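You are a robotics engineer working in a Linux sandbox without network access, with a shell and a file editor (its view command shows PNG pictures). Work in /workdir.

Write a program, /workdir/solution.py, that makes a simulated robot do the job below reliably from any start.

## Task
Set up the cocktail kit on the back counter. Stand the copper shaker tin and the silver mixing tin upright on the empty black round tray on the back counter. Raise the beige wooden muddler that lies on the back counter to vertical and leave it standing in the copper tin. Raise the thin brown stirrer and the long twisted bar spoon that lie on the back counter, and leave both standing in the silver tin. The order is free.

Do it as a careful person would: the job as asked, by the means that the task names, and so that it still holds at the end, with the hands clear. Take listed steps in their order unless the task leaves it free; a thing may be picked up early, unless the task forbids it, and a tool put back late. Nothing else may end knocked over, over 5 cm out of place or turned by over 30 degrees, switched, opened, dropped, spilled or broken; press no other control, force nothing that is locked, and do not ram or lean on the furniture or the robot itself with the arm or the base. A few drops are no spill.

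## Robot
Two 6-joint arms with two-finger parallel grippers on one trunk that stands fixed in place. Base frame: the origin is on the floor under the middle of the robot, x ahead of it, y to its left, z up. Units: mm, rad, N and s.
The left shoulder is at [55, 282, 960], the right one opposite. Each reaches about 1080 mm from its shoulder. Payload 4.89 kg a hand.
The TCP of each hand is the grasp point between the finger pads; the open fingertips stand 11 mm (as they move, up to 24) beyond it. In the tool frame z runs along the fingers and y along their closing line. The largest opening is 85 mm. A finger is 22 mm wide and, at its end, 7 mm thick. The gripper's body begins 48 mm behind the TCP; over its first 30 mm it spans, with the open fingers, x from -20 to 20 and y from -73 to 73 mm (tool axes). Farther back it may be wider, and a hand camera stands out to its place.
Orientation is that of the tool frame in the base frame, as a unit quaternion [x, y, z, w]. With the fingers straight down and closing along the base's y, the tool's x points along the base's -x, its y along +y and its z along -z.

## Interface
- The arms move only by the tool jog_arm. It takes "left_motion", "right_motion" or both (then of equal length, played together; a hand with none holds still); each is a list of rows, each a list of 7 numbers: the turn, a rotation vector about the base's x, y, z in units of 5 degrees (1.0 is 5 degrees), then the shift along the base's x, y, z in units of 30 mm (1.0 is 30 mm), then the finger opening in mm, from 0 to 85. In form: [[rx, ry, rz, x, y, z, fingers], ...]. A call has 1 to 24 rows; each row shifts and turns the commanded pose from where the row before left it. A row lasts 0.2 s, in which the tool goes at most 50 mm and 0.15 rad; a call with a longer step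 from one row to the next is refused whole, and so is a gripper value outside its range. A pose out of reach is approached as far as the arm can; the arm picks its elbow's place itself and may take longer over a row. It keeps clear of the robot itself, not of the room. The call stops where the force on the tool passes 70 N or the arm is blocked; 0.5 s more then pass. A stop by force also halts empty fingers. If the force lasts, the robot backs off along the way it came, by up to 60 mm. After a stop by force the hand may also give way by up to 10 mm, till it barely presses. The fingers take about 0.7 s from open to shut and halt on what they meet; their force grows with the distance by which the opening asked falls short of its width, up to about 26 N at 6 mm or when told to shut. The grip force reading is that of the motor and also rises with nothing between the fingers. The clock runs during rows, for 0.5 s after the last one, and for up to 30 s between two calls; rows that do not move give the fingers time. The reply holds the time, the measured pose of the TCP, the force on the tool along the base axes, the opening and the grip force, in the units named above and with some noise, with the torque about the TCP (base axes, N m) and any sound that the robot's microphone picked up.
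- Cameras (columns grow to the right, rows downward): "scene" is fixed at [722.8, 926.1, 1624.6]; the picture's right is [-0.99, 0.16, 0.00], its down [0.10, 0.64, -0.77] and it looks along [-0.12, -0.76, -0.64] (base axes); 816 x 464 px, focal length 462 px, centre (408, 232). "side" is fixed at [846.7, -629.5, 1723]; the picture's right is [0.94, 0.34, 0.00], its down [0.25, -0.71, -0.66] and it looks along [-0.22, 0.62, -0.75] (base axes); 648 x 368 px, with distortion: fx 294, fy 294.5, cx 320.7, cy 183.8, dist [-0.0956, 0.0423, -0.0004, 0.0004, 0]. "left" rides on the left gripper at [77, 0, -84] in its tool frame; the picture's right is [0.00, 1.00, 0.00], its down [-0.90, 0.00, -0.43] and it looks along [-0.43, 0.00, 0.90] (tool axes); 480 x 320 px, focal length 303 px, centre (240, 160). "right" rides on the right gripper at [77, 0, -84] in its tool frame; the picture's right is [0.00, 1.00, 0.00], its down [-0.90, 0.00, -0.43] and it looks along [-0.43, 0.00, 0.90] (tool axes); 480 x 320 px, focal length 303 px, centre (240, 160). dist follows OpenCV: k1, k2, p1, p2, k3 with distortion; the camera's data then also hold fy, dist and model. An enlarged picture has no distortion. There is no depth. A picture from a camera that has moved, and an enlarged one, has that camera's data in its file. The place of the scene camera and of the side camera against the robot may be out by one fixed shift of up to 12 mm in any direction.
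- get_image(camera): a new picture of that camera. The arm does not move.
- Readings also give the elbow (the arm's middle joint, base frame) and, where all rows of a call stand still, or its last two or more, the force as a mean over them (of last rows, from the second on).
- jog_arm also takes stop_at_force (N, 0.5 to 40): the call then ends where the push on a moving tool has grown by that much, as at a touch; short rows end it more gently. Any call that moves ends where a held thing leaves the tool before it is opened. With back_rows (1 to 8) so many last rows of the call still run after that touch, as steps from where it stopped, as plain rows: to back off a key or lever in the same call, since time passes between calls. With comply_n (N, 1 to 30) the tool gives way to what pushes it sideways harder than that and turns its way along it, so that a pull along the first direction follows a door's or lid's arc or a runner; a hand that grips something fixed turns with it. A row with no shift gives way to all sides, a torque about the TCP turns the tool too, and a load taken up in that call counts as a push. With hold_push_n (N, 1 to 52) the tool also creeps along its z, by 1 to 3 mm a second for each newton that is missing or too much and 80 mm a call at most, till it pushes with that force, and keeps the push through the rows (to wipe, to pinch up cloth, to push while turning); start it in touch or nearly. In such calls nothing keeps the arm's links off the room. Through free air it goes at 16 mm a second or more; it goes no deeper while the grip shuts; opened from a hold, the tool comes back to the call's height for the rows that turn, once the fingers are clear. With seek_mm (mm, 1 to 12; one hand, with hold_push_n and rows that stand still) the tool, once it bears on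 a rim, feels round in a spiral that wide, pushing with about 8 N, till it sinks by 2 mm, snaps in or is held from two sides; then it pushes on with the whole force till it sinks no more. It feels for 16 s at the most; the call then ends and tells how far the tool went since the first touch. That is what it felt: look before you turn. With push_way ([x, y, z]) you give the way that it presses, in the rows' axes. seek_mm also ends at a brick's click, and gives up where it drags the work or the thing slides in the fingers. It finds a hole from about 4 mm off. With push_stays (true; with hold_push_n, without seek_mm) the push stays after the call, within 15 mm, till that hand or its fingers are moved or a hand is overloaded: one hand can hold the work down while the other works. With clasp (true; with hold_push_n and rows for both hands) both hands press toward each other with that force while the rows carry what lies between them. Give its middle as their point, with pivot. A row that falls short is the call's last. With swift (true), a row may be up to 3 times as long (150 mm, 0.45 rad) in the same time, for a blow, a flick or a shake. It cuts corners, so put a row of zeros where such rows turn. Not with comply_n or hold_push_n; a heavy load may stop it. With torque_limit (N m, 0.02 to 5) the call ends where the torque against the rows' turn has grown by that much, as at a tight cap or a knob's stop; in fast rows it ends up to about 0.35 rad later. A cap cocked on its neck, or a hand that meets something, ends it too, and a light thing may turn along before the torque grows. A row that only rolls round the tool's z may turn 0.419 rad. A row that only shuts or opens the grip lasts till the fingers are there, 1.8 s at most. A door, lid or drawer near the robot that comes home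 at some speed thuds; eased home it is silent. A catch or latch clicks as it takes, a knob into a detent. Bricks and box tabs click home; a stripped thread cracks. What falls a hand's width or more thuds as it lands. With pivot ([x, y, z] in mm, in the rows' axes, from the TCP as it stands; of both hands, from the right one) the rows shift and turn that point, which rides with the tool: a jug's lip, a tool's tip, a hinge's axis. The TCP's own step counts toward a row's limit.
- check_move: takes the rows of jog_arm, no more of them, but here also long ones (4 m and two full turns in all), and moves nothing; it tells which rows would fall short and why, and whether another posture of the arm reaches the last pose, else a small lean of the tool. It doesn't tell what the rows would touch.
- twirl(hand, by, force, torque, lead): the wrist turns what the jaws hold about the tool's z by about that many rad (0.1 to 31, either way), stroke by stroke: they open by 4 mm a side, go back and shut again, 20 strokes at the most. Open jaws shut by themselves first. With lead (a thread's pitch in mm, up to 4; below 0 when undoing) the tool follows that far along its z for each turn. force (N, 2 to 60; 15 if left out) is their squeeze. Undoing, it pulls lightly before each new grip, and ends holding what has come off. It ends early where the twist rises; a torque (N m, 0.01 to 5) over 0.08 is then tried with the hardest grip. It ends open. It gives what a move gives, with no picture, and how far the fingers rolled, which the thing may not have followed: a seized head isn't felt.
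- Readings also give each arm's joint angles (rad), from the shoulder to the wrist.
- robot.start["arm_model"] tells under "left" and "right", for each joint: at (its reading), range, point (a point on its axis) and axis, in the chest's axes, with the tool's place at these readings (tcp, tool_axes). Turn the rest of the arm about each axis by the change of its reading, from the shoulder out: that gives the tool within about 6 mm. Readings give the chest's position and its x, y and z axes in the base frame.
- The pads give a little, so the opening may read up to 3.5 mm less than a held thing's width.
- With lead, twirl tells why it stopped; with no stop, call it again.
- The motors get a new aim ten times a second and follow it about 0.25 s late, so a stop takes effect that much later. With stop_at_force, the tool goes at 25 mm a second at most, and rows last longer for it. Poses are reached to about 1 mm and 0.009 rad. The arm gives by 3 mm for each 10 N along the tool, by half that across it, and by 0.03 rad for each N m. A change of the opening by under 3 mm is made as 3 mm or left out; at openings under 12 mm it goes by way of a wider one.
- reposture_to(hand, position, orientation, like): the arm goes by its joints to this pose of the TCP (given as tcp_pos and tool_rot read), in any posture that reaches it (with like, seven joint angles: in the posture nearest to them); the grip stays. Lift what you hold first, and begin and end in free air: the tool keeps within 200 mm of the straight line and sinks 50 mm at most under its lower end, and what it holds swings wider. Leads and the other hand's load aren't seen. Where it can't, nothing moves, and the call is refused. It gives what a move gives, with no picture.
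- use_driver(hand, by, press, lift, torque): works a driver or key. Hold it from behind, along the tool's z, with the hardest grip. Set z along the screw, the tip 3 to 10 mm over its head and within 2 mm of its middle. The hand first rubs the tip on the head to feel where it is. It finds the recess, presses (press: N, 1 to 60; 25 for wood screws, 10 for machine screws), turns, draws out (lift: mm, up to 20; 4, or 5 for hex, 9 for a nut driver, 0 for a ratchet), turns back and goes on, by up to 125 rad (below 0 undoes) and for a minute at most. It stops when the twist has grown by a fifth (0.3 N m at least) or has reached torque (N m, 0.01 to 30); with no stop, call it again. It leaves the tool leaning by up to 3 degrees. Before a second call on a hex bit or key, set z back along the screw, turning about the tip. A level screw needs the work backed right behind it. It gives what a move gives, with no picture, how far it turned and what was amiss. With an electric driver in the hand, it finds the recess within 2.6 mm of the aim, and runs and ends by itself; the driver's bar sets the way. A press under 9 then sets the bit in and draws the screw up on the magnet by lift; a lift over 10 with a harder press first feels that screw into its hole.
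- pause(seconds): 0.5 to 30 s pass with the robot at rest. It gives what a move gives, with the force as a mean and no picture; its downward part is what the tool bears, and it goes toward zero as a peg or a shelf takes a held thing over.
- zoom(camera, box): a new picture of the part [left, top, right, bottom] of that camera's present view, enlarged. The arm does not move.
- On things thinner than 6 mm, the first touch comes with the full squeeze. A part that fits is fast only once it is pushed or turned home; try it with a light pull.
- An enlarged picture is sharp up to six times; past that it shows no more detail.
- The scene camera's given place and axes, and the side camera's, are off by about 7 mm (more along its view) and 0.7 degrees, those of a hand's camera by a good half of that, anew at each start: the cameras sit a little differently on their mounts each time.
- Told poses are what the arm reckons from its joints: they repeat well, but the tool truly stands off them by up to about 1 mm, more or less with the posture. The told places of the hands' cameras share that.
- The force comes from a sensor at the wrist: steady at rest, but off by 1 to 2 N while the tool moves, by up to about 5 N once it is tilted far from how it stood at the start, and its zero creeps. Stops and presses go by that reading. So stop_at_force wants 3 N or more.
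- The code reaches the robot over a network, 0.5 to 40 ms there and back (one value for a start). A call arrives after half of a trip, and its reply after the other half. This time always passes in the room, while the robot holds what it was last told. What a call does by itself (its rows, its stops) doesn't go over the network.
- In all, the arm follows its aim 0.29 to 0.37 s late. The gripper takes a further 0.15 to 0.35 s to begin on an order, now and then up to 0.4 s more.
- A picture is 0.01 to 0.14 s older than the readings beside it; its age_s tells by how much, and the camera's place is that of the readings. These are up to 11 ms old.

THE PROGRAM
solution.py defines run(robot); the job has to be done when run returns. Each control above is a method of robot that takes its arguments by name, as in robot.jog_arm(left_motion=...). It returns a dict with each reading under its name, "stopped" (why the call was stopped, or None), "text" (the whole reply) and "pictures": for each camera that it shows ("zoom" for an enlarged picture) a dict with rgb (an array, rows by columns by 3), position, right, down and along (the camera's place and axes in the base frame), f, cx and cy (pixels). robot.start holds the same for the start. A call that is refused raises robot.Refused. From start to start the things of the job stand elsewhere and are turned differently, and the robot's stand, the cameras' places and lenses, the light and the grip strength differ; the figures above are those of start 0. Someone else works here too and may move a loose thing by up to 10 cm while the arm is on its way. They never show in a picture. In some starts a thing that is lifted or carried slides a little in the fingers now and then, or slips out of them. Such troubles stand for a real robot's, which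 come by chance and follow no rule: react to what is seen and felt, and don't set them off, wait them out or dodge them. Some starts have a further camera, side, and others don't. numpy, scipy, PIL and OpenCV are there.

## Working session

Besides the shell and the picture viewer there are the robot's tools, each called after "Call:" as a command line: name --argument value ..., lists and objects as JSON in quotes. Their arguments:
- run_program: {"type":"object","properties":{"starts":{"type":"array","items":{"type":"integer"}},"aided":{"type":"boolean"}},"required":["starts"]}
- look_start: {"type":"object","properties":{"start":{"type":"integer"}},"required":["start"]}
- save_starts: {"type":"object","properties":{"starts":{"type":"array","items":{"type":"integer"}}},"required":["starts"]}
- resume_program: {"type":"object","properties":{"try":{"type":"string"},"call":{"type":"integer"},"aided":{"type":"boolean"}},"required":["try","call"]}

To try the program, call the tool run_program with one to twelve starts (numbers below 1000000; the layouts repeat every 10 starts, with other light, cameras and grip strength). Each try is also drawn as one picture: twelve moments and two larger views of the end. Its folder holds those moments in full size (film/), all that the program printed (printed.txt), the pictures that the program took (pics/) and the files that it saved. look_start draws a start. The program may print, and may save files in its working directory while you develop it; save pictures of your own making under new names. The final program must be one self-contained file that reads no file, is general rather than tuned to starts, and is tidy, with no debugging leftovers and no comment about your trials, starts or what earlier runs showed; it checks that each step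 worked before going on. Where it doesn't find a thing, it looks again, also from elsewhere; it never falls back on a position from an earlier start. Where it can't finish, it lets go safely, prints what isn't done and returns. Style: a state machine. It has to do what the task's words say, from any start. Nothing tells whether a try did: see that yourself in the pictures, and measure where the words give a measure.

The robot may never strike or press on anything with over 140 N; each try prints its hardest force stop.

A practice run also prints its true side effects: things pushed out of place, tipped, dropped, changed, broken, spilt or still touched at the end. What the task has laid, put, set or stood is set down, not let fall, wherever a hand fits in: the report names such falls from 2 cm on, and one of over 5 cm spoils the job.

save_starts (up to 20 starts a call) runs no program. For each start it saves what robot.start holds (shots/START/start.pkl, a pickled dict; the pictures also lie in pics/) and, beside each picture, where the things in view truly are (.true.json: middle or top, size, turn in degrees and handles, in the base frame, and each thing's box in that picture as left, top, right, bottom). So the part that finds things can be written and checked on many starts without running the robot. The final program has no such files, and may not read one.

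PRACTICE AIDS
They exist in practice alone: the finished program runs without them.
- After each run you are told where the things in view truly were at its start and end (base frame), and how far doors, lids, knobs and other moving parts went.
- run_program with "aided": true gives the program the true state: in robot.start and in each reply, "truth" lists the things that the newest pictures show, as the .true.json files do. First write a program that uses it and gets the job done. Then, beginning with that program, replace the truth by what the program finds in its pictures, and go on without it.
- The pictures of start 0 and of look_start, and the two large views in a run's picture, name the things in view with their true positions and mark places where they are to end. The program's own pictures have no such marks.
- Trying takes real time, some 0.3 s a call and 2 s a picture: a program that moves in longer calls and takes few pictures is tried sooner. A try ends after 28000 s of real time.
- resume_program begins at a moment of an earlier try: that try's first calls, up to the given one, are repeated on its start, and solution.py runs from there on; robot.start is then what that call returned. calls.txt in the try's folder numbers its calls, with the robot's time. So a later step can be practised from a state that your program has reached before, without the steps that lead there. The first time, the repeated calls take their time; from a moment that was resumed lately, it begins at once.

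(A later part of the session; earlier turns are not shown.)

```bash
cd /workdir; ls; cat build.sh; wc -l src/*.py; cat src/core.py src/plan.py
```

```text
__pycache__
build.sh
cal.py
dev.py
ev.py
lib0.py
mock.py
mock2.py
mont.py
pics
runs
shots
solution.py
src
src_v1
start0
summ.py
t10.py
t2.py
t3.py
t4.py
t5.py
t6.py
t7.py
t8.py
t9.py
t_kin.py
v
#!/bin/bash
cd /workdir; cat src/core.py src/plan.py src/vision.py src/job.py $([ "$1" = dev ] && echo src/devtail.py) > solution.py; python3 -m py_compile solution.py && wc -l solution.py
  174 src/core.py
   44 src/devtail.py
   24 src/exp1.py
   21 src/exp2.py
   17 src/exphead.py
  552 src/job.py
  335 src/plan.py
  171 src/proto.py
  450 src/vision.py
 1788 total
import copy
import math
from collections import Counter
from dataclasses import dataclass, field
from enum import Enum, auto

import cv2
import numpy as np
from scipy import ndimage
from scipy.spatial.distance import cdist
from scipy.spatial.transform import Rotation

UP = np.array([0.0, 0.0, 1.0])
CIRCLE = np.array([[math.cos(a), math.sin(a), 0.0] for a in np.linspace(0, math.tau, 49)])

# The room, in mm. Depths are counted from the counter's front edge, which is measured.
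COUNTER_Z = 900.0
GLASS_DEPTH, GLASS_TOP = 332.0, 1125.0
SHELF_DEPTH, SHELF_UNDERSIDE = 298.0, 1290.0
STACK_TOP = 1260.0

TRAY_RADIUS, TRAY_FLAT, TRAY_RIM, TRAY_FLOOR = 163.0, 138.0, 27.0, 5.0
TIN_FLOOR = 3.0

# The hand cameras: their place in the tool frame, and the angle between their view and the fingers.
CAMERA_PLACE, CAMERA_TILT = np.array([77.0, 0.0, -84.0]), 0.444

# The fingers: their widest opening, and the gap below which they hold nothing.
OPEN, EMPTY_GAP = 85.0, 1.5


# ---------------------------------------------------------------- geometry

def unit(v):
    v = np.asarray(v, float)
    return v / np.maximum(np.linalg.norm(v, axis=-1, keepdims=True), 1e-9)


def level(angle):
    """The horizontal unit vector at this azimuth."""
    return np.array([math.cos(angle), math.sin(angle), 0.0])


def azimuth(v):
    return math.atan2(v[1], v[0])


def turn(axis, angle):
    return Rotation.from_rotvec(unit(axis) * angle).as_matrix()


def frame(z, x):
    """The rotation whose z axis is z and whose x axis is nearest to x."""
    z = unit(z)
    x = unit(np.asarray(x, float) - z * np.dot(x, z))
    return np.stack([x, np.cross(z, x), z], axis=1)


def pointing(heading, pitch):
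    """The tool pointing along heading and pitch below level, its camera on the under side."""
    h = level(heading)
    return frame(h * math.cos(pitch) - UP * math.sin(pitch), -h * math.sin(pitch) - UP * math.cos(pitch))


@dataclass
class Pose:
    p: np.ndarray
    R: np.ndarray

    def shifted(self, by):
        return Pose(self.p + by, self.R)

    def to_base(self, local):
        return self.p + np.asarray(local) @ self.R.T

    def to_local(self, point):
        return (np.asarray(point) - self.p) @ self.R


def overlooking(x, y, heading=0.0):
    """A pose high over the counter from which the hand's camera sees its whole depth."""
    return Pose(np.array([x, y, COUNTER_Z + 340]), pointing(heading, 1.36))


def watching(target, heading, distance, height):
    """The pose whose camera looks at target along heading, from this distance and this height over it."""
    R = pointing(heading, math.atan2(height, distance) + CAMERA_TILT - 0.16)
    return Pose(target - distance * level(heading) + height * UP - R @ CAMERA_PLACE, R)


def fingertip(gap):
    """How far the fingertips stand beyond the TCP at this opening."""
    return math.sqrt(57.15 ** 2 - (gap / 2 - 5.5) ** 2) - 32.9


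def chain(a, b, radius, spacing=None):
    """Spheres (x, y, z, radius) in a row from a to b."""
    n = 2 + int(np.linalg.norm(np.subtract(b, a)) / (spacing or max(radius, 12.0)))
    return np.c_[np.linspace(a, b, n), np.full(n, radius)]


def finger_spheres(gap):
    """Both fingers with their linkages as spheres in the tool frame."""
    tip, half = fingertip(gap), gap / 2
    parts = [chain([x, half + 3.5, tip - 4], [x, half + 3.5, tip - 32], 4.5, 10) for x in (-6.5, 6.5)]
    parts += [chain([x, half + 7.7, tip - 45], [x, 13, -72], 8.5, 20) for x in (-11.5, 11.5)]
    parts += [[[0, half + 8, tip - 18, 7]], chain([0, half + 11, tip - 33], [0, 53 + 0.1 * gap, -62 - 0.28 * gap], 11, 22)]
    finger = np.vstack(parts)
    return np.vstack([finger, finger * [1, -1, 1, 1]])


def hand_spheres(gap):
    """The fingers, gripper body and camera as spheres in the tool frame."""
    return np.vstack([finger_spheres(gap), chain([0, 0, -116], [0, 0, -260], 41, 30),
                      chain([80, -10, -93], [80, 10, -93], 22), chain([0, -20, -69], [0, 20, -69], 21),
                      [[52, 0, -108, 14], [-43, 0, -86, 19], [-43, 0, -106, 19]]])


# ---------------------------------------------------------------- the arms

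class Kinematics:
    """One arm, elbow up. The left arm is solved as the mirror image of the right one."""

    def __init__(self, side, start):
        model = start["arm_model"][side]
        point, lateral = np.array(model["point"]), np.array(model["axis"][1])

        def span(a, b):
            return float(np.linalg.norm(np.cross(b - a, lateral)))

        self.mirror = np.array([1.0, -1.0 if side == "left" else 1.0, 1.0])
        self.base = (point[0] + start["chest position"]) * self.mirror
        self.upper, self.fore = span(point[1], point[3]), span(point[3], point[4])
        self.offset = abs(float((point[5] - point[0]) @ lateral))
        self.wrist = abs(float((point[6] - point[5]) @ model["axis"][5]))
        self.tool = abs(float((model["tcp"] - point[5]) @ model["axis"][6]))
        self.limits = np.delete(np.array(model["range"]), 2, axis=0)
        self.limits[2, 0] = 0.35
        self.limits[4] = 0.35, math.pi - 0.35

    def solve(self, p, R):
        """Joint angles, their least margin to a limit, and the links as spheres, for many poses."""
        p, x, z = p * self.mirror - self.base, R[:, :, 0] * self.mirror, R[:, :, 2] * self.mirror
        centre = p - self.tool * z
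        reach = np.maximum(np.hypot(centre[:, 0], centre[:, 1]), self.offset + 1)
        pan = np.arctan2(centre[:, 1], centre[:, 0]) - np.arcsin(self.offset / reach)
        out = np.stack([np.cos(pan), np.sin(pan), 0 * pan], axis=1)
        lateral = np.cross(UP, out)
        link = unit(np.cross(z, lateral))
        wrist = centre - self.wrist * link - self.offset * lateral
        r, h = (wrist * out).sum(1), wrist[:, 2]
        bend = np.arccos(np.clip((r * r + h * h - self.upper ** 2 - self.fore ** 2)
                                 / (2 * self.upper * self.fore), -1, 1))
        lift = np.arctan2(r, h) - np.arctan2(self.fore * np.sin(bend), self.upper + self.fore * np.cos(bend))
        dip = (np.arctan2(-link[:, 2], (link * out).sum(1)) + 1.5 * math.pi) % math.tau - 1.5 * math.pi
        swing = np.arccos(np.clip((z * lateral).sum(1), -1, 1))
        roll = np.arctan2((np.cross(-link, x) * z).sum(1), -(link * x).sum(1))
        q = np.stack([pan, lift, bend, lift + bend - dip, swing, roll], axis=1)
        margin = np.minimum(q - self.limits[:, 0], self.limits[:, 1] - q).min(1)

        elbow = self.upper * (np.sin(lift)[:, None] * out + np.cos(lift)[:, None] * UP)
        links = [(elbow - 10 * lateral, elbow + 150 * lateral, 62, 4), (elbow, wrist, 48, 9),
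                 (wrist - 20 * lateral, wrist + self.offset * lateral, 46, 5),
                 (centre - (self.wrist + 22) * link, centre, 44, 4),
                 (0.3 * elbow + 138 * lateral, elbow + 138 * lateral, 58, 6)]
        centres = np.concatenate([np.linspace(a, b, n, axis=1) for a, b, _, n in links], axis=1)
        radii = np.concatenate([np.full(n, float(radius)) for _, _, radius, n in links])
        return q, margin, (centres + self.base) * self.mirror, radii

    def orientation(self, q):
        """The tool's rotation for many sets of joint angles."""
        angles = np.stack([q[:, 0], q[:, 1] + q[:, 2] - q[:, 3], math.pi / 2 - q[:, 4]], axis=1)
        R = Rotation.from_euler("ZYX", angles) * Rotation.from_euler("Z", -q[:, 5])
        return self.mirror[:, None] * (R.as_matrix() * [-1, 1, -1]) * self.mirror


# ---------------------------------------------------------------- the things

@dataclass(frozen=True)
class TinShape:
    height: float
    foot: float      # radius at the base
    mouth: float     # radius at the rim
    spot: tuple      # where it is to stand, from the middle of the tray

    @property
    def taper(self):
        return (self.mouth - self.foot) / self.height

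    def radius(self, height):
        return self.foot + self.taper * height


@dataclass(frozen=True)
class StickShape:
    stations: tuple    # distances from the working end ...
    widths: tuple      # ... and the half width at each
    radius: float      # of the shaft; wider parts of a thin stick are flat
    overhang: float    # how far from its upper end it is gripped
    tin: str

    @property
    def length(self):
        return self.stations[-1]

    @property
    def thin(self):
        return self.radius < 5


TINS = {"copper tin": TinShape(169.0, 30.5, 44.0, (-44.0, -52.0)),
        "silver tin": TinShape(149.0, 34.5, 44.5, (44.0, 52.0))}
STICKS = {"stirrer": StickShape((0, 4, 11, 18, 23, 171), (3, 8.5, 11, 8.5, 2, 2), 2.0, 12.0, "silver tin"),
          "muddler": StickShape((0, 15, 40, 110, 195, 205), (14, 14, 10.8, 9.5, 12, 9), 12.0, 15.0, "copper tin"),
          "bar spoon": StickShape((0, 12, 30, 42, 266, 280, 290), (4, 11, 11, 2.7, 2.7, 7, 4), 2.7, 95.0,
                                  "silver tin")}


@dataclass
class Body:
    """A tin or a stick: the segment from its base or working end (foot) to its other end (head)."""
    name: str
    foot: np.ndarray
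    head: np.ndarray

    @property
    def axis(self):
        return unit(self.head - self.foot)

    @property
    def middle(self):
        return (self.foot + self.head) / 2

    @property
    def radii(self):
        if self.name in TINS:
            return TINS[self.name].foot, TINS[self.name].mouth
        return (max(STICKS[self.name].radius + 2, 6.0),) * 2

    @property
    def standing(self):
        return self.axis[2] > 0.7

    def moved(self, transform):
        return Body(self.name, transform(self.foot), transform(self.head))

    def distance(self, points):
        """The distance of points from a stick, or from the wall of a tin."""
        d = points - self.foot
        along, length = d @ self.axis, np.linalg.norm(self.head - self.foot)
        across = np.linalg.norm(d - along[..., None] * self.axis, axis=-1) - np.interp(along, [0, length], self.radii)
        return outside(np.abs(across) if self.name in TINS else across, np.maximum(-along, along - length))

    def spheres(self):
        thin, thick = self.radii
        spheres = chain(self.foot + self.axis * thin, self.head - self.axis * thick * 0.6, thick, 20.0)
        spheres[:, 3] = np.linspace(thin + 0.1 * (thick - thin), thick, len(spheres))
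        return spheres


# ---------------------------------------------------------------- planning

def outside(*excesses):
    """The signed distance from a box, given the excess over each of its bounds."""
    e = np.stack(np.broadcast_arrays(*excesses))
    return np.linalg.norm(np.maximum(e, 0), axis=0) + np.minimum(e.max(0), 0)


@dataclass
class Room:
    """What is known of the counter and of what is on it."""
    front: float = 480.0
    tray: np.ndarray = None
    bodies: dict = field(default_factory=dict)

    def floor(self, places):
        """The height of what a thing would stand on at these places (x, y)."""
        if self.tray is None:
            return np.full(len(places), COUNTER_Z)
        return COUNTER_Z + TRAY_FLOOR * (np.linalg.norm(places - self.tray, axis=1) < TRAY_FLAT)

    def places(self, step, near=None, within=0.0):
        """A grid of places (x, y) on the free part of the counter, or those of them near a point."""
        right_end = -600.0 if self.tray is None else self.tray[1] - TRAY_RADIUS
        places = grid((self.front + 5, self.front + GLASS_DEPTH - 10, step), (right_end, 800, step))
        return places if near is None else places[np.linalg.norm(places - near[:2], axis=1) < within]

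    def others(self, *names):
        return [body for name, body in self.bodies.items() if name not in names]

    def distance(self, points, skip=()):
        """The distance of points from the furniture and from the things not named in skip."""
        x, y, z = np.moveaxis(points, -1, 0)
        depth = x - self.front
        found = [outside(GLASS_DEPTH - depth, z - GLASS_TOP), outside(SHELF_DEPTH - depth, SHELF_UNDERSIDE - z)]
        if "counter" not in skip:
            found.append(outside(-40 - depth, z - COUNTER_Z))
        if self.tray is not None:
            found.append(outside(-depth, y - self.tray[1] + TRAY_RADIUS + 15, z - STACK_TOP))
            if "tray" not in skip:
                found.append(outside(np.hypot(x - self.tray[0], y - self.tray[1]) - TRAY_RADIUS,
                                     z - COUNTER_Z - TRAY_RIM))
        return np.min(found + [body.distance(points) for body in self.others(*skip)], axis=0)


def glide(a, b):
    """Poses on the straight way from a to b, as arrays of positions and rotations."""
    spin = Rotation.from_matrix(b.R @ a.R.T).as_rotvec()
    t = np.linspace(0, 1, 2 + int(np.linalg.norm(b.p - a.p) / 8 + np.linalg.norm(spin) / 0.04))[:, None]
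    return a.p + t * (b.p - a.p), Rotation.from_rotvec(t * spin).as_matrix() @ a.R


def stay(pose):
    """The path that is only this pose."""
    return pose.p[None], pose.R[None]


class Failed(Exception):
    """A step did not work out."""


def choose(options, clearance, least, enough, purpose):
    """Of the (drawback, option) pairs, the option that best trades its drawback against its clearance."""
    best, best_merit = None, -math.inf
    for drawback, option in sorted(options, key=lambda pair: pair[0]):
        if enough - drawback <= best_merit:
            break
        free = min(clearance(option), enough)
        if free >= least and free - drawback > best_merit:
            best, best_merit = option, free - drawback
    if best is None:
        raise Failed(f"there is no room {purpose}")
    return best


class Link:
    """The connection to the robot, with its newest readings."""

    def __init__(self, robot):
        self.robot = robot
        self.readings = dict(robot.start)

    def jog(self, side, rows, **options):
        try:
            reply = self.robot.jog_arm(**{f"{side}_motion": rows}, **options)
        except self.robot.Refused as refusal:
            raise Failed(f"a move was refused: {refusal}") from None
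        self.readings.update(reply)
        return reply["stopped"]

    def picture(self, camera):
        return self.robot.get_image(camera=camera)["pictures"][camera]


class Arm:
    """Plans and makes the moves of one arm, looks with its camera, and knows what its hand holds."""

    def __init__(self, side, link, room):
        self.side, self.link, self.room = side, link, room
        self.kinematics = Kinematics(side, link.robot.start)
        self.other = None
        self.opening = OPEN
        self.held = None      # a Body in the tool frame
        self.camera_error = camera_error(View(link.robot.start["pictures"][side]), self.pose, self.gap)

    @property
    def pose(self):
        readings = self.link.readings
        return Pose(np.array(readings[f"{self.side}_tcp_pos"], float),
                    Rotation.from_quat(readings[f"{self.side}_tool_rot"]).as_matrix())

    @property
    def gap(self):
        return self.link.readings[f"{self.side}_finger_gap"]

    @property
    def home(self):
        """A pose that overlooks this arm's end of the counter and is out of the other arm's way."""
        return overlooking(self.room.front - 20, 460.0 if self.side == "left" else -260.0)

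    def view(self, picture):
        """A picture of this hand's camera, with the fingers and the other arm masked out."""
        hand, fingers = self.pose, finger_spheres(self.gap)
        _, _, centres, radii = self.other.spheres(stay(self.other.pose), self.other.gap)
        blockers = np.vstack([np.c_[hand.to_base(fingers[:, :3]), fingers[:, 3] + 2.5], np.c_[centres[0], radii + 3]])
        return View({**picture, "position": picture["position"] + hand.R @ self.camera_error}, blockers)

    def look(self):
        return self.view(self.link.picture(self.side))

    def spheres(self, path, opening, held=None):
        p, R = path
        q, margin, centres, radii = self.kinematics.solve(p, R)
        local = hand_spheres(opening) if held is None else np.vstack([hand_spheres(opening), held.spheres()])
        hand = p[:, None] + np.einsum("nij,sj->nsi", R, local[:, :3])
        return q, margin, np.concatenate([centres, hand], axis=1), np.r_[radii, local[:, 3]]

    def clearance(self, path, opening, held=None, skip=(), beside=None):
        """The free room at each pose of a path, with the other hand at beside; far below zero if out of reach."""
        q, margin, centres, radii = self.spheres(path, opening, held)
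        _, _, theirs, their_radii = self.other.spheres(stay(beside or self.other.pose), OPEN, self.other.held)
        apart = (cdist(centres.reshape(-1, 3), theirs[0]) - their_radii).min(1).reshape(centres.shape[:2])
        free = (np.minimum(self.room.distance(centres, skip), apart - 25) - radii).min(1)
        jump = np.r_[0, np.abs(np.diff(q, axis=0)).max(1)] > 0.5
        return np.where((margin < 0.02) | jump, -200 + 100 * np.minimum(margin, 0), free)

    def route(self, goal, room_wanted):
        """A short, low way to goal that keeps clear of everything, and keeps what is held over the counter."""
        start = self.pose
        q = np.vstack([self.kinematics.solve(*stay(end))[0] for end in (start, goal)])
        free_start, free_goal = (self.clearance(stay(end), self.opening, self.held)[0] for end in (start, goal))
        if free_goal < 0:
            raise Failed(f"the {self.side} arm has no room at {goal.p.round()}")

        def path_through(vias):
            knots = np.array([np.r_[start.p, 0], *vias, np.r_[goal.p, 1]])
            weight = np.r_[1, 1, 1, 200 * np.abs(q[1] - q[0])[3:].max()]
            s = np.r_[0, np.cumsum(np.linalg.norm(np.diff(knots, axis=0) * weight, axis=1) + 1e-6)]
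            at = np.linspace(0, s[-1], 2 + int(s[-1] / 14))
            points = np.stack([np.interp(at, s, column) for column in knots.T], axis=1)
            return (points[:, :3], self.kinematics.orientation(q[0] + points[:, 3:] * (q[1] - q[0]))), at

        def cost(vias):
            path, at = path_through(vias)
            needed = np.minimum(room_wanted, np.minimum(max(free_start, -20) + at / 8, free_goal + at[::-1] / 8) - 2)
            lack = max(float((needed - self.clearance(path, self.opening, self.held))[1:].max()), 0)
            risk = 0.0
            if self.held is not None:
                x, _, z = (path[0] + path[1] @ self.held.middle).T
                inside = np.minimum(self.room.front + 100, np.minimum(x[0] + at / 4, x[-1] + at[::-1] / 4))
                risk = max((inside - x).max() - 5, 0) + max(z.max() - max(z[0], z[-1]) - 5, 0)
            return at[-1] + 60 * lack + 5 * risk, lack, risk

        random = np.random.default_rng(1)
        best, (best_cost, lack, risk) = [], cost([])
        for trial in range(400):
            if lack == 0 and (trial >= 150 or not best and risk == 0):
                break
            spread = np.array([90.0, 90.0, 90.0 * (trial % 2), 0.3])
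            if best and trial % 3:
                vias = best + random.normal(size=(2, 4)) * spread * 0.25
            else:
                t = np.sort(random.random(2))[:, None]
                vias = np.c_[start.p + t * (goal.p - start.p), t] + random.normal(size=(2, 4)) * spread
            vias[:, 3] = np.sort(np.clip(vias[:, 3], 0, 1))
            if (new := cost(vias))[0] < best_cost:
                best, (best_cost, lack, risk) = list(vias), new
        if lack > 0.6 * room_wanted:
            raise Failed(f"the {self.side} arm finds no clear way to {goal.p.round()}")
        return path_through(best)[0]

    def rows(self, path, speed):
        """The rows that follow a path at speed (mm a row); faster moves ease in and out."""
        here = self.pose
        p, R = np.vstack([here.p, path[0][1:]]), Rotation.from_matrix(np.concatenate([here.R[None], path[1][1:]]))
        spins = (R[1:] * R[:-1].inv()).as_rotvec()
        effort = np.maximum(np.linalg.norm(np.diff(p, axis=0), axis=1) / speed,
                            np.linalg.norm(spins, axis=1) / min(0.13, speed / 250))
        s = np.r_[0, np.cumsum(effort + 1e-9)]
        pace = np.ones(math.ceil(s[-1]))
        if speed > 10 and s[-1] > 2:
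            pace = np.r_[1 / 3, 2 / 3, pace[2:], 2 / 3, 1 / 3]
        index = np.interp(np.r_[0, np.cumsum(pace)] / pace.sum() * s[-1], s, np.arange(len(s)))
        i = np.minimum(index.astype(int), len(s) - 2)
        part = (index - i)[:, None]
        points = p[i] + part * (p[i + 1] - p[i])
        turns = Rotation.from_rotvec(part * spins[i]) * R[i]
        steps = np.c_[np.degrees((turns[1:] * turns[:-1].inv()).as_rotvec()) / 5, np.diff(points, axis=0) / 30]
        return [[*map(float, step), self.opening] for step in steps]

    def follow(self, path, speed, **options):
        """Moves along a path; gives the reason if the move was stopped."""
        rows, stopped = self.rows(path, speed), None
        size = math.ceil(len(rows) / math.ceil(len(rows) / 24))
        for first in range(0, len(rows), size):
            stopped = self.link.jog(self.side, rows[first:first + size], **options)
            if self.held is not None and self.gap < EMPTY_GAP:
                raise Failed(f"the {self.held.name} slipped out of the fingers")
            if stopped:
                break
        return stopped

    def reach(self, goal, path, speed):
        stopped = self.follow(path, speed)
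        if stopped or np.linalg.norm(self.pose.p - goal.p) > 8:
            raise Failed(f"the {self.side} arm did not get to {goal.p.round()}: {stopped}")

    def slide(self, shift, speed=15.0):
        """Goes straight by shift."""
        goal = self.pose.shifted(shift)
        self.reach(goal, glide(self.pose, goal), speed)

    def travel(self, goal, speed=40.0, room_wanted=25.0):
        """Goes to goal around whatever is in the way, unless it is there already."""
        if len(glide(self.pose, goal)[0]) > 2 or np.linalg.norm(self.pose.p - goal.p) > 1.5 \
                or abs(self.gap - self.opening) > 4 and self.held is None:
            self.reach(goal, self.route(goal, room_wanted), speed)

    def feel(self, shift, slowly):
        """Goes straight by shift, creeping over its last part, until something is touched; tells whether it was."""
        end = self.pose.shifted(shift)
        if np.linalg.norm(shift) > slowly + 1:
            if self.follow(glide(self.pose, end.shifted(-slowly * unit(shift))), 8.0, stop_at_force=4.5):
                return True
        return slowly > 0 and bool(self.follow(glide(self.pose, end), 1.2, stop_at_force=3.0))

    def fingers(self, opening):
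        self.opening = float(opening)
        self.link.jog(self.side, [[0.0] * 6 + [self.opening]] * 3)
```

```bash
cd /workdir; cat src/vision.py
```

```text
# ---------------------------------------------------------------- pictures

# The scores from which a thing counts as seen.
TRAY_SEEN, TIN_SEEN = 0.3, 0.3
STICK_SEEN, STICK_SEEN_CLOSE, STICK_SEEN_HELD, STICK_SEEN_STANDING = 0.42, 0.3, 0.3, 0.4


def blur(image, sigma):
    return cv2.GaussianBlur(image, (0, 0), sigma)


class View:
    """A picture with its camera. Spheres (x, y, z, radius) that stand in the way are masked out."""

    def __init__(self, picture, blockers=()):
        self.eye = np.array(picture["position"], float)
        self.axes = np.array([picture["right"], picture["down"], picture["along"]], float)
        self.focal, self.centre = picture["f"], np.array([picture["cx"], picture["cy"]]) - 0.5
        red, green, blue = np.moveaxis(np.log(picture["rgb"].astype(np.float32) + 10), -1, 0)
        self.light, self.redness = (red + 2 * green + blue) / 4, red - green
        self.warmth = red - blue - np.float32(np.percentile(red - blue, 25))
        self.clear = np.ones(self.light.shape, np.float32)
        self.cache = {}
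        for *centre, radius in blockers:
            depth = (centre - self.eye) @ self.axes[2]
            if depth > max(radius, 0.4 * np.linalg.norm(centre - self.eye)):
                cv2.circle(self.clear, tuple(map(int, self.project(np.array(centre)))),
                           int(self.focal * radius / depth), 0, -1)

    def project(self, points):
        local = (points - self.eye) @ self.axes.T
        return self.centre + self.focal * local[..., :2] / np.maximum(local[..., 2:], 1.0)

    def pixel_size(self, points):
        """The size in mm of a pixel at these points."""
        return float(np.median(np.linalg.norm(points - self.eye, axis=-1))) / self.focal

    def without(self, bodies, front=None):
        """This view with the bodies masked out and, given the counter's front, all but the free counter top."""
        view = copy.copy(self)
        view.clear, view.cache = self.clear.copy(), {}
        for body in bodies:
            ring = CIRCLE @ frame(body.axis, (0.6, 0.7, 0.4)).T
            ends = (body.foot - 4 * body.axis, body.head + 4 * body.axis)
            outline = np.vstack([end + ring * (radius + 5) for end, radius in zip(ends, body.radii)])
            outline = outline[(outline - self.eye) @ self.axes[2] > 10]
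            if len(outline) > 2:
                cv2.fillConvexPoly(view.clear, cv2.convexHull(self.project(outline).astype(np.int32)), 0)
        if front is not None:
            pixels = np.moveaxis(np.indices(self.clear.shape)[::-1], 0, -1)
            rays = (pixels - self.centre) / self.focal @ self.axes[:2] + self.axes[2]
            depth = self.eye[0] + rays[..., 0] * (COUNTER_Z - self.eye[2]) / np.minimum(rays[..., 2], -1e-3) - front
            view.clear[(depth < 5) | (depth > GLASS_DEPTH)] = 0
        return view

    def sample(self, image, points):
        """The image where these points show, zero outside."""
        flat = self.project(points).reshape(-1, 2).astype(np.float32)
        padded = np.resize(flat, (-(-len(flat) // 1024), 1024, 2))
        values = cv2.remap(image, padded, None, cv2.INTER_LINEAR)
        return values.reshape(-1, *image.shape[2:])[:len(flat)].reshape(*points.shape[:-1], *image.shape[2:])

    def edges(self, sigma):
        """Per pixel: the direction of the edge as a doubled angle, as long as it is plain (0 to 1), and the mask."""
        if not self.cache.keys() >= {0}:
            tensor = 0
            for channel in (blur(self.light, 0.7), 0.5 * blur(self.warmth, 1.0)):
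                gy, gx = np.gradient(channel)
                tensor = tensor + blur(np.dstack([gy * gy - gx * gx, -2 * gx * gy, gx * gx + gy * gy]), 0.7)
            strength = np.sqrt(tensor[..., 2:]) + 1e-6
            field_ = tensor[..., :2] / strength / (strength + 2 * np.percentile(strength, 30) + 0.01)
            self.cache[0] = np.dstack([field_ * self.clear[..., None], self.clear]).astype(np.float32)
        if sigma not in self.cache:
            self.cache[sigma] = blur(self.cache[0], sigma)
        return self.cache[sigma]

    def support(self, curves, spread):
        """For each piece of the curves: how well an edge runs along it within spread mm, and if it is in view."""
        dx, dy = np.moveaxis(unit(np.diff(self.project(curves), axis=-2)), -1, 0)
        sigma = round(spread / self.pixel_size(curves[..., 0, :]))
        cos, sin, clear = np.moveaxis(self.sample(self.edges(sigma), (curves[..., 1:, :] + curves[..., :-1, :]) / 2),
                                      -1, 0)
        return cos * (dx * dx - dy * dy) + sin * 2 * dx * dy, clear

    def mark(self, name, pixel):
        """What sets a stick off from its surroundings (by about 1), the mask, and the width of the blur in mm."""
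        sigma = max(0.8, round((3.6 if name == "bar spoon" else 1.6) / pixel) / 2)
        if (name, sigma) not in self.cache:
            if name == "bar spoon":
                image = np.sqrt(np.maximum(cv2.cornerMinEigenVal(self.light, 3, 3), 0)) / 0.08
            elif name == "stirrer":
                image = (self.redness + 0.4 * self.warmth) / 0.12
            else:
                image = (np.minimum(self.warmth, 0.45) + 0.5 * self.light) / 0.35
            self.cache[name, sigma] = np.dstack([blur(image, sigma), self.clear])
        return self.cache[name, sigma], sigma * pixel


@dataclass
class Sighting:
    body: Body
    score: float
    seen: float = 1.0    # the part of it that was in view


def grid(*ranges):
    return np.stack(np.meshgrid(*[np.arange(*r) for r in ranges], indexing="ij"), -1).reshape(-1, len(ranges))


def peaks(candidates, scores, apart, count):
    """The best candidates that lie apart from each other."""
    scores, found = scores.copy(), []
    for _ in range(count):
        found.append(candidates[scores.argmax()])
        scores[(np.abs(candidates - found[-1]) < apart).all(1)] = -np.inf
    return found


def climb(score, start, steps, rounds):
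    """Raises score, which takes rows of parameters, from start by a search on ever finer grids."""
    best, steps = np.array(start, float), np.array(steps, float)
    span = 2 if len(best) <= 3 else 1
    moves = grid(*[(-span, span + 1)] * len(best))
    moves = moves[np.argsort(np.abs(moves).sum(1), kind="stable")]
    for _ in range(rounds):
        for _ in range(6):
            scores = score(best + moves * steps)
            move = moves[scores.argmax()]
            best += move * steps
            if np.abs(move).max() < span:
                break
        steps /= 2
    return best, float(scores.max())


# ---------------------------------------------------------------- finding the counter, the tray and the tins

def camera_error(view, hand, gap):
    """How far a hand's camera sits from its told place (tool axes), by the light side faces of the fingers."""
    tip, inner, outer, length = fingertip(gap), gap / 2 + 1.8, gap / 2 + 7.1, 35.0
    along, across = np.linspace(tip - length + 3, tip - 3, 6), np.linspace(inner + 1.2, outer - 1.2, 3)
    border = [[11, y, z, 0, way, 0] for y, way in ((inner, 1), (outer, -1)) for z in along]
    border += [[11, y, z, 0, 0, way] for z, way in ((tip - length, 1.6), (tip, -1.6)) for y in across]
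    points, inward = np.hsplit(np.vstack([border, np.array(border) * [1, -1, 1, 1, -1, 1]]), 2)
    light = np.dstack([blur(view.light, 0.8), np.ones_like(view.light)])

    def contrast(shifts, inset=0.5):
        on, off = (view.sample(light, hand.to_base(points + way * inset * inward - shifts[:, None])) for way in (1, -1))
        return np.where(off[..., 1] > 0.99, np.tanh((on - off)[..., 0] / 0.4), 0.7).mean(1)

    shifts = grid((-12, 12.5), (-10, 10.5), (-12, 16.5))
    error, score = climb(contrast, shifts[contrast(shifts, 0.9).argmax()], (0.5, 0.5, 0.5), 3)
    return error if score > 0.7 else np.zeros(3)


def mean_support(views, curves, spread):
    """The mean support of each curve in the views; a curve that is hardly in view gets little."""
    support, clear = np.sum([view.support(curves, spread) for view in views], axis=(0, -1))
    return support / (clear + 10)


def find_front(views):
    """The x of the counter's front edge: the farthest long straight line before the bare top."""
    xs = np.arange(380.0, 760.0)
    lines = np.stack(np.broadcast_arrays(xs[:, None], np.arange(-500.0, 700.0, 15.0), COUNTER_Z), axis=-1)
    plain = xs[mean_support(views, lines, 0) > 0.36]
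    return float(plain.max()) if len(plain) else None


def find_tray(views, room):
    """The middle (x, y) of the tray, near where it was if it was seen before; trays of glasses look cluttered."""
    def rim(p, spread=0):
        return mean_support(views, np.c_[p, np.full(len(p), COUNTER_Z + TRAY_RIM)][:, None] + TRAY_RADIUS * CIRCLE,
                            spread)

    def clutter(p):
        floor = np.r_[p, COUNTER_Z] + np.vstack([radius * CIRCLE for radius in (30, 60, 90, 115)])
        edges = np.vstack([view.sample(view.edges(0), floor) for view in views])
        return np.hypot(edges[:, 0], edges[:, 1]).sum() / (edges[:, 2].sum() + 1)

    places = room.places(6, room.tray, 130)
    fits = [climb(rim, place, (3, 3), 3) for place in peaks(places, rim(places, 2.5), 40, 5)]
    if room.tray is None:
        fits = [(place, support) for place, support in fits if clutter(place) < 0.33]
    place, support = max(fits, key=lambda fit: fit[1], default=(None, 0.0))
    return place if support > TRAY_SEEN else None


def tin_support(views, shape, feet, axes, spread, pieces=48):
    """How well the outline of a tin at each of these places follows the edges in the views."""
    total = seen = 0
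    for view in views:
        rise = ((view.eye - feet) * axes).sum(1, keepdims=True)
        out = view.eye - feet - rise * axes
        girth = shape.radius(rise)
        graze = np.arccos(np.clip(girth / (np.linalg.norm(out, axis=1, keepdims=True) + 1e-6), -1, 1))
        out = unit(out)
        side = np.cross(axes, out)

        def wall(angle, height):
            return (feet[:, None] + height[..., None] * axes[:, None]
                    + (shape.radius(height) * np.cos(angle))[..., None] * out[:, None]
                    + (shape.radius(height) * np.sin(angle))[..., None] * side[:, None])

        sweep, run = np.linspace(-1, 1, pieces + 1)[None], np.linspace(0, shape.height, pieces // 3 + 1)[None]
        curves = [(wall(sweep * np.where(rise > shape.height, math.pi, graze), run[:, -1:]), 1.0),
                  (wall(sweep[:, ::4] * np.where(rise < 0, math.pi, graze), run[:, :1]), graze / 2),
                  (wall(graze, run), graze > 0), (wall(-graze, run), graze > 0)]
        for curve, weight in curves:
            support, clear = view.support(curve, spread)
            total, seen = total + (support * weight).sum(1), seen + (clear * weight).sum(1)
    return total / (seen + 0.5 * pieces)


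def best_tin(views, name, placing, candidates, steps):
    """The best sighting of a tin near the candidates, which placing turns into feet and axes."""
    shape = TINS[name]

    def score(p, spread=0, pieces=48):
        return tin_support(views, shape, *placing(p), spread, pieces)

    def coloured(tin):
        points = np.linspace(tin.foot, tin.head, 12)[:, None] + 15 * CIRCLE[::8]
        warmth, clear = np.sum([view.sample(np.dstack([view.warmth * view.clear, view.clear]), points)
                                for view in views], axis=(0, 1, 2))
        return (warmth / (clear + 1) > 0.4) == (name == "copper tin")

    steps = np.array(steps, float)
    rough = np.concatenate([score(part, steps[0], 24) for part in np.array_split(candidates, len(candidates) // 9000 + 1)])
    found = [Sighting(None, 0.0)]
    for start in peaks(candidates, rough, 7 * steps, 6):
        fit, support = climb(score, climb(lambda p: score(p, steps[0] / 2), start, steps, 1)[0], steps / 2, 3)
        (foot,), (axis,) = placing(fit[None])
        tin = Body(name, foot, foot + axis * shape.height)
        if coloured(tin):
            found.append(Sighting(tin, support))
    return max(found, key=lambda sighting: sighting.score)


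def find_standing_tin(views, name, room, places):
    def placing(p):
        return np.c_[p, room.floor(p)], np.tile(UP, (len(p), 1))

    return best_tin(views, name, placing, places, (2.5, 2.5))


def find_fallen_tin(views, name, room, places, yaws):
    """A tin that lies on its side, perhaps with one end on the tray's rim."""
    shape = TINS[name]

    def placing(p):
        x, y, yaw, slope, lift = p.T
        axes = np.c_[np.cos(yaw) * np.cos(slope), np.sin(yaw) * np.cos(slope), np.sin(slope)]
        half = axes[:, 2] * shape.height / 2
        z = np.maximum(shape.foot * np.cos(slope) + half, shape.mouth * np.cos(slope) - half) + np.clip(lift, 0, 12)
        return np.c_[x, y, COUNTER_Z + z] - axes * shape.height / 2, axes

    attitudes = np.array([(yaw, shape.taper + tilt, 4) for yaw in yaws for tilt in (-0.2, 0, 0.2)])
    candidates = np.c_[np.repeat(places, len(attitudes), axis=0), np.tile(attitudes, (len(places), 1))]
    return best_tin(views, name, placing, candidates, (5, 5, 0.06, 0.06, 3))


def find_tin(views, name, room):
    """The tin, standing or fallen, anywhere on the counter; None if it isn't seen."""
    sightings = [find_standing_tin(views, name, room, room.places(6))]
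    if sightings[0].score < 1.4 * TIN_SEEN:
        sightings.append(find_fallen_tin(views, name, room, room.places(14), np.arange(0, math.tau, 0.21)))
    best = max(sightings, key=lambda sighting: sighting.score)
    return best.body if best.score > TIN_SEEN else None


def find_again(view, body, room):
    """A tin or a lying stick, at or near the place where it was last seen."""
    name, least = body.name, TIN_SEEN
    view = view.without(room.others(name), room.front if name in STICKS and STICKS[name].thin else None)
    if name in STICKS:
        sighting, least = trace(view, body, 30), STICK_SEEN_CLOSE
    elif body.standing:
        sighting = find_standing_tin([view], name, room, room.places(5, body.middle, 130))
    else:
        sighting = find_fallen_tin([view], name, room, room.places(5, body.middle, 20),
                                   azimuth(body.axis) + np.linspace(-0.2, 0.2, 5))
    if sighting.score < least:
        raise Failed(f"the {name} is not seen where it should be")
    return sighting.body


def find_held_tin(view, tin, hand):
    """Where a tin that was gripped at this place has got to; it can slide and swing between the pads."""
    local, pivot = tin.moved(hand.to_local), np.array([0.0, 0.0, 12.0])
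    tangent = unit(np.cross(local.axis, (0, 1, 0)))

    def placing(p):
        swing = Rotation.from_rotvec(p[:, 2:3] * [0, 1, 0] + p[:, 3:4] * tangent)
        feet = swing.apply(local.foot - pivot + p[:, :1] * local.axis + p[:, 1:2] * tangent) + pivot
        return hand.to_base(feet + p[:, 4:5] * [0, 1, 0]), swing.apply(local.axis) @ hand.R.T

    slips = grid((-36, 7, 3), (-18, 19, 3), (-0.5, 0.51, 0.05), (-0.1, 0.11, 0.1), (0, 1))
    return best_tin([view], tin.name, placing, slips, (1.5, 1.5, 0.025, 0.03, 1))


# ---------------------------------------------------------------- finding the sticks

def ridge(view, name, origins, axes, stations, shown=True):
    """How plainly the shaft of a stick runs along each of these lines (up to 1)."""
    points = origins[:, None] + stations[:, None] * axes[:, None]
    across = np.cross(axes, unit(origins + stations.mean() * axes - view.eye))
    broadside, across = np.linalg.norm(across, axis=1), unit(across)[:, None]
    image, fuzz = view.mark(name, view.pixel_size(origins + stations.mean() * axes))
    core, beside = 0.5 * STICKS[name].radius, 1.2 * STICKS[name].radius + 3.5 * fuzz
    mark, clear = np.moveaxis([view.sample(image, points + offset * across)
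                               for offset in (-core, core, -beside, beside)], -1, 0)
    clear = (clear.min(0) > 0.99) & shown
    plain = np.tanh(1.5 * np.maximum(mark[:2].mean(0) - mark[2:].max(0), 0))
    return (plain * clear).sum(1) / (clear.sum(1) + 0.1 * len(stations) / (broadside ** 2 + 1e-6))


def silhouette(view, name, strip):
    """For a strip of points along a stick: how surely each shows the stick (0 to 1), and if it is in view."""
    mark, clear = np.moveaxis(view.sample(view.mark(name, view.pixel_size(strip))[0], strip), -1, 0)
    flanks = clear > 0.99
    flanks[:, 7:-7] = False
    clear = (clear > 0.99) & (flanks.sum(1, keepdims=True) >= 4)

    def against_flanks(values):
        return (values - np.ma.median(np.ma.array(values, mask=~flanks), axis=1).filled(0)[:, None]) * clear

    mark = against_flanks(mark)
    presence = 2 * mark / max(0.5, np.percentile(mark[:, 20:-20].max(1), 80)) - 0.5
    if name == "bar spoon":
        presence = np.maximum(presence, np.abs(against_flanks(view.sample(view.light, strip))) / 0.2 - 0.7)
    return np.clip(presence, 0, 1), clear


def trace(view, stick, slack, either_way=False):
    """Fits the silhouette of a lying stick near its supposed place, up to slack along it."""
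    name, shape = stick.name, STICKS[stick.name]
    s, t = np.arange(-slack, shape.length + slack + 1.0), np.arange(-24.0, 25.0)
    widths = np.maximum(np.interp(np.arange(shape.length + 1), shape.stations, shape.widths),
                        min(shape.widths) + 0.4 * view.pixel_size(stick.middle))
    template = np.clip(widths[:, None] + 0.5 - np.abs(t[6:-6]), 0, 1).astype(np.float32)
    for _ in range(2):
        axis, step = stick.axis, unit(np.cross(UP, stick.axis))
        if not shape.thin:
            step = step / abs(step @ unit(np.cross(axis, stick.middle - view.eye)))
        presence, clear = silhouette(view, name, stick.foot + s[:, None, None] * axis + t[:, None] * step)
        gain = ((presence - 0.5) * clear).astype(np.float32)
        fits = np.array([cv2.matchTemplate(gain, way.copy(), cv2.TM_CCORR)
                         for way in (template, template[::-1])[:1 + either_way]])
        fits -= 0.1 * np.abs(s[:fits.shape[1], None])
        flipped, first, shift = np.unravel_index(fits.argmax(), fits.shape)
        rows, placed = slice(first, first + len(template)), np.zeros_like(gain)
        placed[rows, shift:shift + template.shape[1]] = template[::-1] if flipped else template
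        weight = presence * ndimage.maximum_filter1d(placed, 9, axis=1)
        mass = weight.sum(1)
        lean, offset = np.polyfit(s, weight @ t / np.maximum(mass, 1e-6), 1, w=np.minimum(mass, 3) + 1e-3)
        ends = [stick.foot + at * axis + (offset + lean * at) * step for at in s[rows][[0, -1]]]
        stick = Body(name, *(ends[::-1] if flipped else ends))
    filled = 2 * max(float(fits.max()), 0) / ((placed * clear).sum() + 1)
    plain = ridge(view, name, stick.foot[None], stick.axis[None], np.arange(25, shape.length - 5, 4))[0]
    return Sighting(stick, float(filled * plain), float(clear[rows, 18 + shift].mean()))


def find_lying_stick(view, name, room, places):
    """The best sighting of a stick that lies across one of these places."""
    shape = STICKS[name]
    spots = np.c_[places, room.floor(places) + shape.radius]
    pixel = view.pixel_size(spots)
    mark, clear = np.moveaxis(view.mark(name, pixel)[0], -1, 0)
    strength = view.sample((mark - ndimage.grey_opening(mark, int(8 * shape.radius / pixel) + 5)) * clear, spots)
    spots = spots[np.argsort(-strength)[:1000 if shape.thin else 3000]][::1 if shape.thin else 3]
    yaws = np.arange(0, math.pi, math.pi / 36)
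    lines = np.c_[np.repeat(spots, len(yaws), axis=0), np.tile(yaws, len(spots))]

    def score(p, reach):
        return ridge(view, name, p[:, :3], np.c_[np.cos(p[:, 3]), np.sin(p[:, 3]), np.zeros(len(p))],
                     np.linspace(-reach, reach, 9))

    found = []
    for line in peaks(lines, score(lines, 32), (60, 60, 60, 0.3), 4):
        line, _ = climb(lambda p: score(np.c_[p[:, :2], np.full(len(p), line[2]), p[:, 2]], 50), line[[0, 1, 3]],
                        (1, 1, 0.02), 2)
        middle = np.r_[line[:2], room.floor(line[None, :2]) + shape.radius]
        half = level(line[2]) * shape.length / 2
        rough = trace(view, Body(name, middle - half, middle + half), int(shape.length / 2), either_way=True)
        found.append(trace(view, rough.body, 30, either_way=True))
    return max(found, key=lambda sighting: sighting.score * min(sighting.seen, 0.8))


def find_stick_on_counter(views, name, room):
    """The stick where it is seen best, apart from the things found before; None if it isn't seen."""
    front = room.front if STICKS[name].thin else None
    sightings = [find_lying_stick(view.without(room.others(name), front), name, room, room.places(2.5, view.eye, 520))
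                 for view in views]
    best = max(sightings, key=lambda sighting: sighting.score * sighting.seen ** 2)
    return best.body if best.score > STICK_SEEN and best.seen > 0.55 else None


def find_held_stick(view, stick, hand):
    """Where a stick that was gripped at this place has got to; it can swing between the pads."""
    shape, hinge = STICKS[stick.name], hand.R[:, 1]
    reach = float((hand.p - stick.foot) @ stick.axis)
    stations = -np.arange(25, reach - 15, 4)
    widths = np.interp(reach + stations, shape.stations, shape.widths)[:, None]

    def lines(swings):
        axes = Rotation.from_rotvec(swings[:, :1] * hinge).apply(stick.axis)
        return stick.foot + stick.axis * reach + swings[:, 1:] * np.cross(hinge, axes), axes

    def score(swings):
        pinches, axes = lines(swings)
        shaft = pinches[:, None] + stations[:, None] * axes[:, None]
        across = unit(np.cross(axes, pinches - view.eye))[:, None]
        support, clear = np.sum([view.support(shaft + way * widths * across, 0) for way in (-1, 1)], axis=(0, -1))
        return ((ridge(view, stick.name, pinches, axes, stations) + support / (clear + len(stations) / 2)) / 2
                - 0.15 * np.abs(swings[:, 0]))

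    swings = grid((-0.9, 0.9, 0.012), (-14, 14.5))
    swing, plain = climb(score, swings[score(swings).argmax()], (0.005, 0.5), 2)
    (pinch,), (axis,) = lines(swing[None])
    return Sighting(Body(stick.name, pinch - axis * reach, pinch + axis * (shape.length - reach)), plain)


def find_stick_in_tin(view, name, tin):
    """The best sighting of a stick that stands in the tin, seen over its rim and through its mouth."""
    shape, vessel = STICKS[name], TINS[tin.name]
    stations = np.arange(shape.length - 135, shape.length - 4, 3.0)

    def lines(p):
        feet = tin.foot + np.c_[p[:, :2], np.full(len(p), TIN_FLOOR)]
        return feet, unit(tin.head + np.c_[p[:, 2:], np.zeros(len(p))] - feet)

    def score(p):
        feet, axes = lines(p)
        points = feet[:, None] + stations[:, None] * axes[:, None]
        under = (tin.head[2] - points[..., 2:]) / (view.eye[2] - points[..., 2:])
        through = np.linalg.norm((points + under * (view.eye - points) - tin.head)[..., :2], axis=-1)
        shown = (under[..., 0] < 0) | (through < vessel.mouth - 5)
        inside = (np.hypot(*p[:, :2].T) < vessel.foot + 2) & (np.hypot(*p[:, 2:].T) < vessel.mouth + 2)
        return ridge(view, name, feet, axes, stations, shown) * inside

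    feet = grid((-30, 31, 6), (-30, 31, 6))
    tops = np.vstack([(vessel.mouth - shape.radius) * CIRCLE[:, :2], grid((-24, 25, 12), (-24, 25, 12))])
    leans = np.c_[np.repeat(feet, len(tops), axis=0), np.tile(tops, (len(feet), 1))]
    lean, plain = max((climb(score, start, (2, 2, 1.5, 1.5), 2) for start in peaks(leans, score(leans), 15, 4)),
                      key=lambda fit: fit[1])
    (foot,), (axis,) = lines(lean[None])
    return Sighting(Body(name, foot, foot + axis * shape.length), plain)
```

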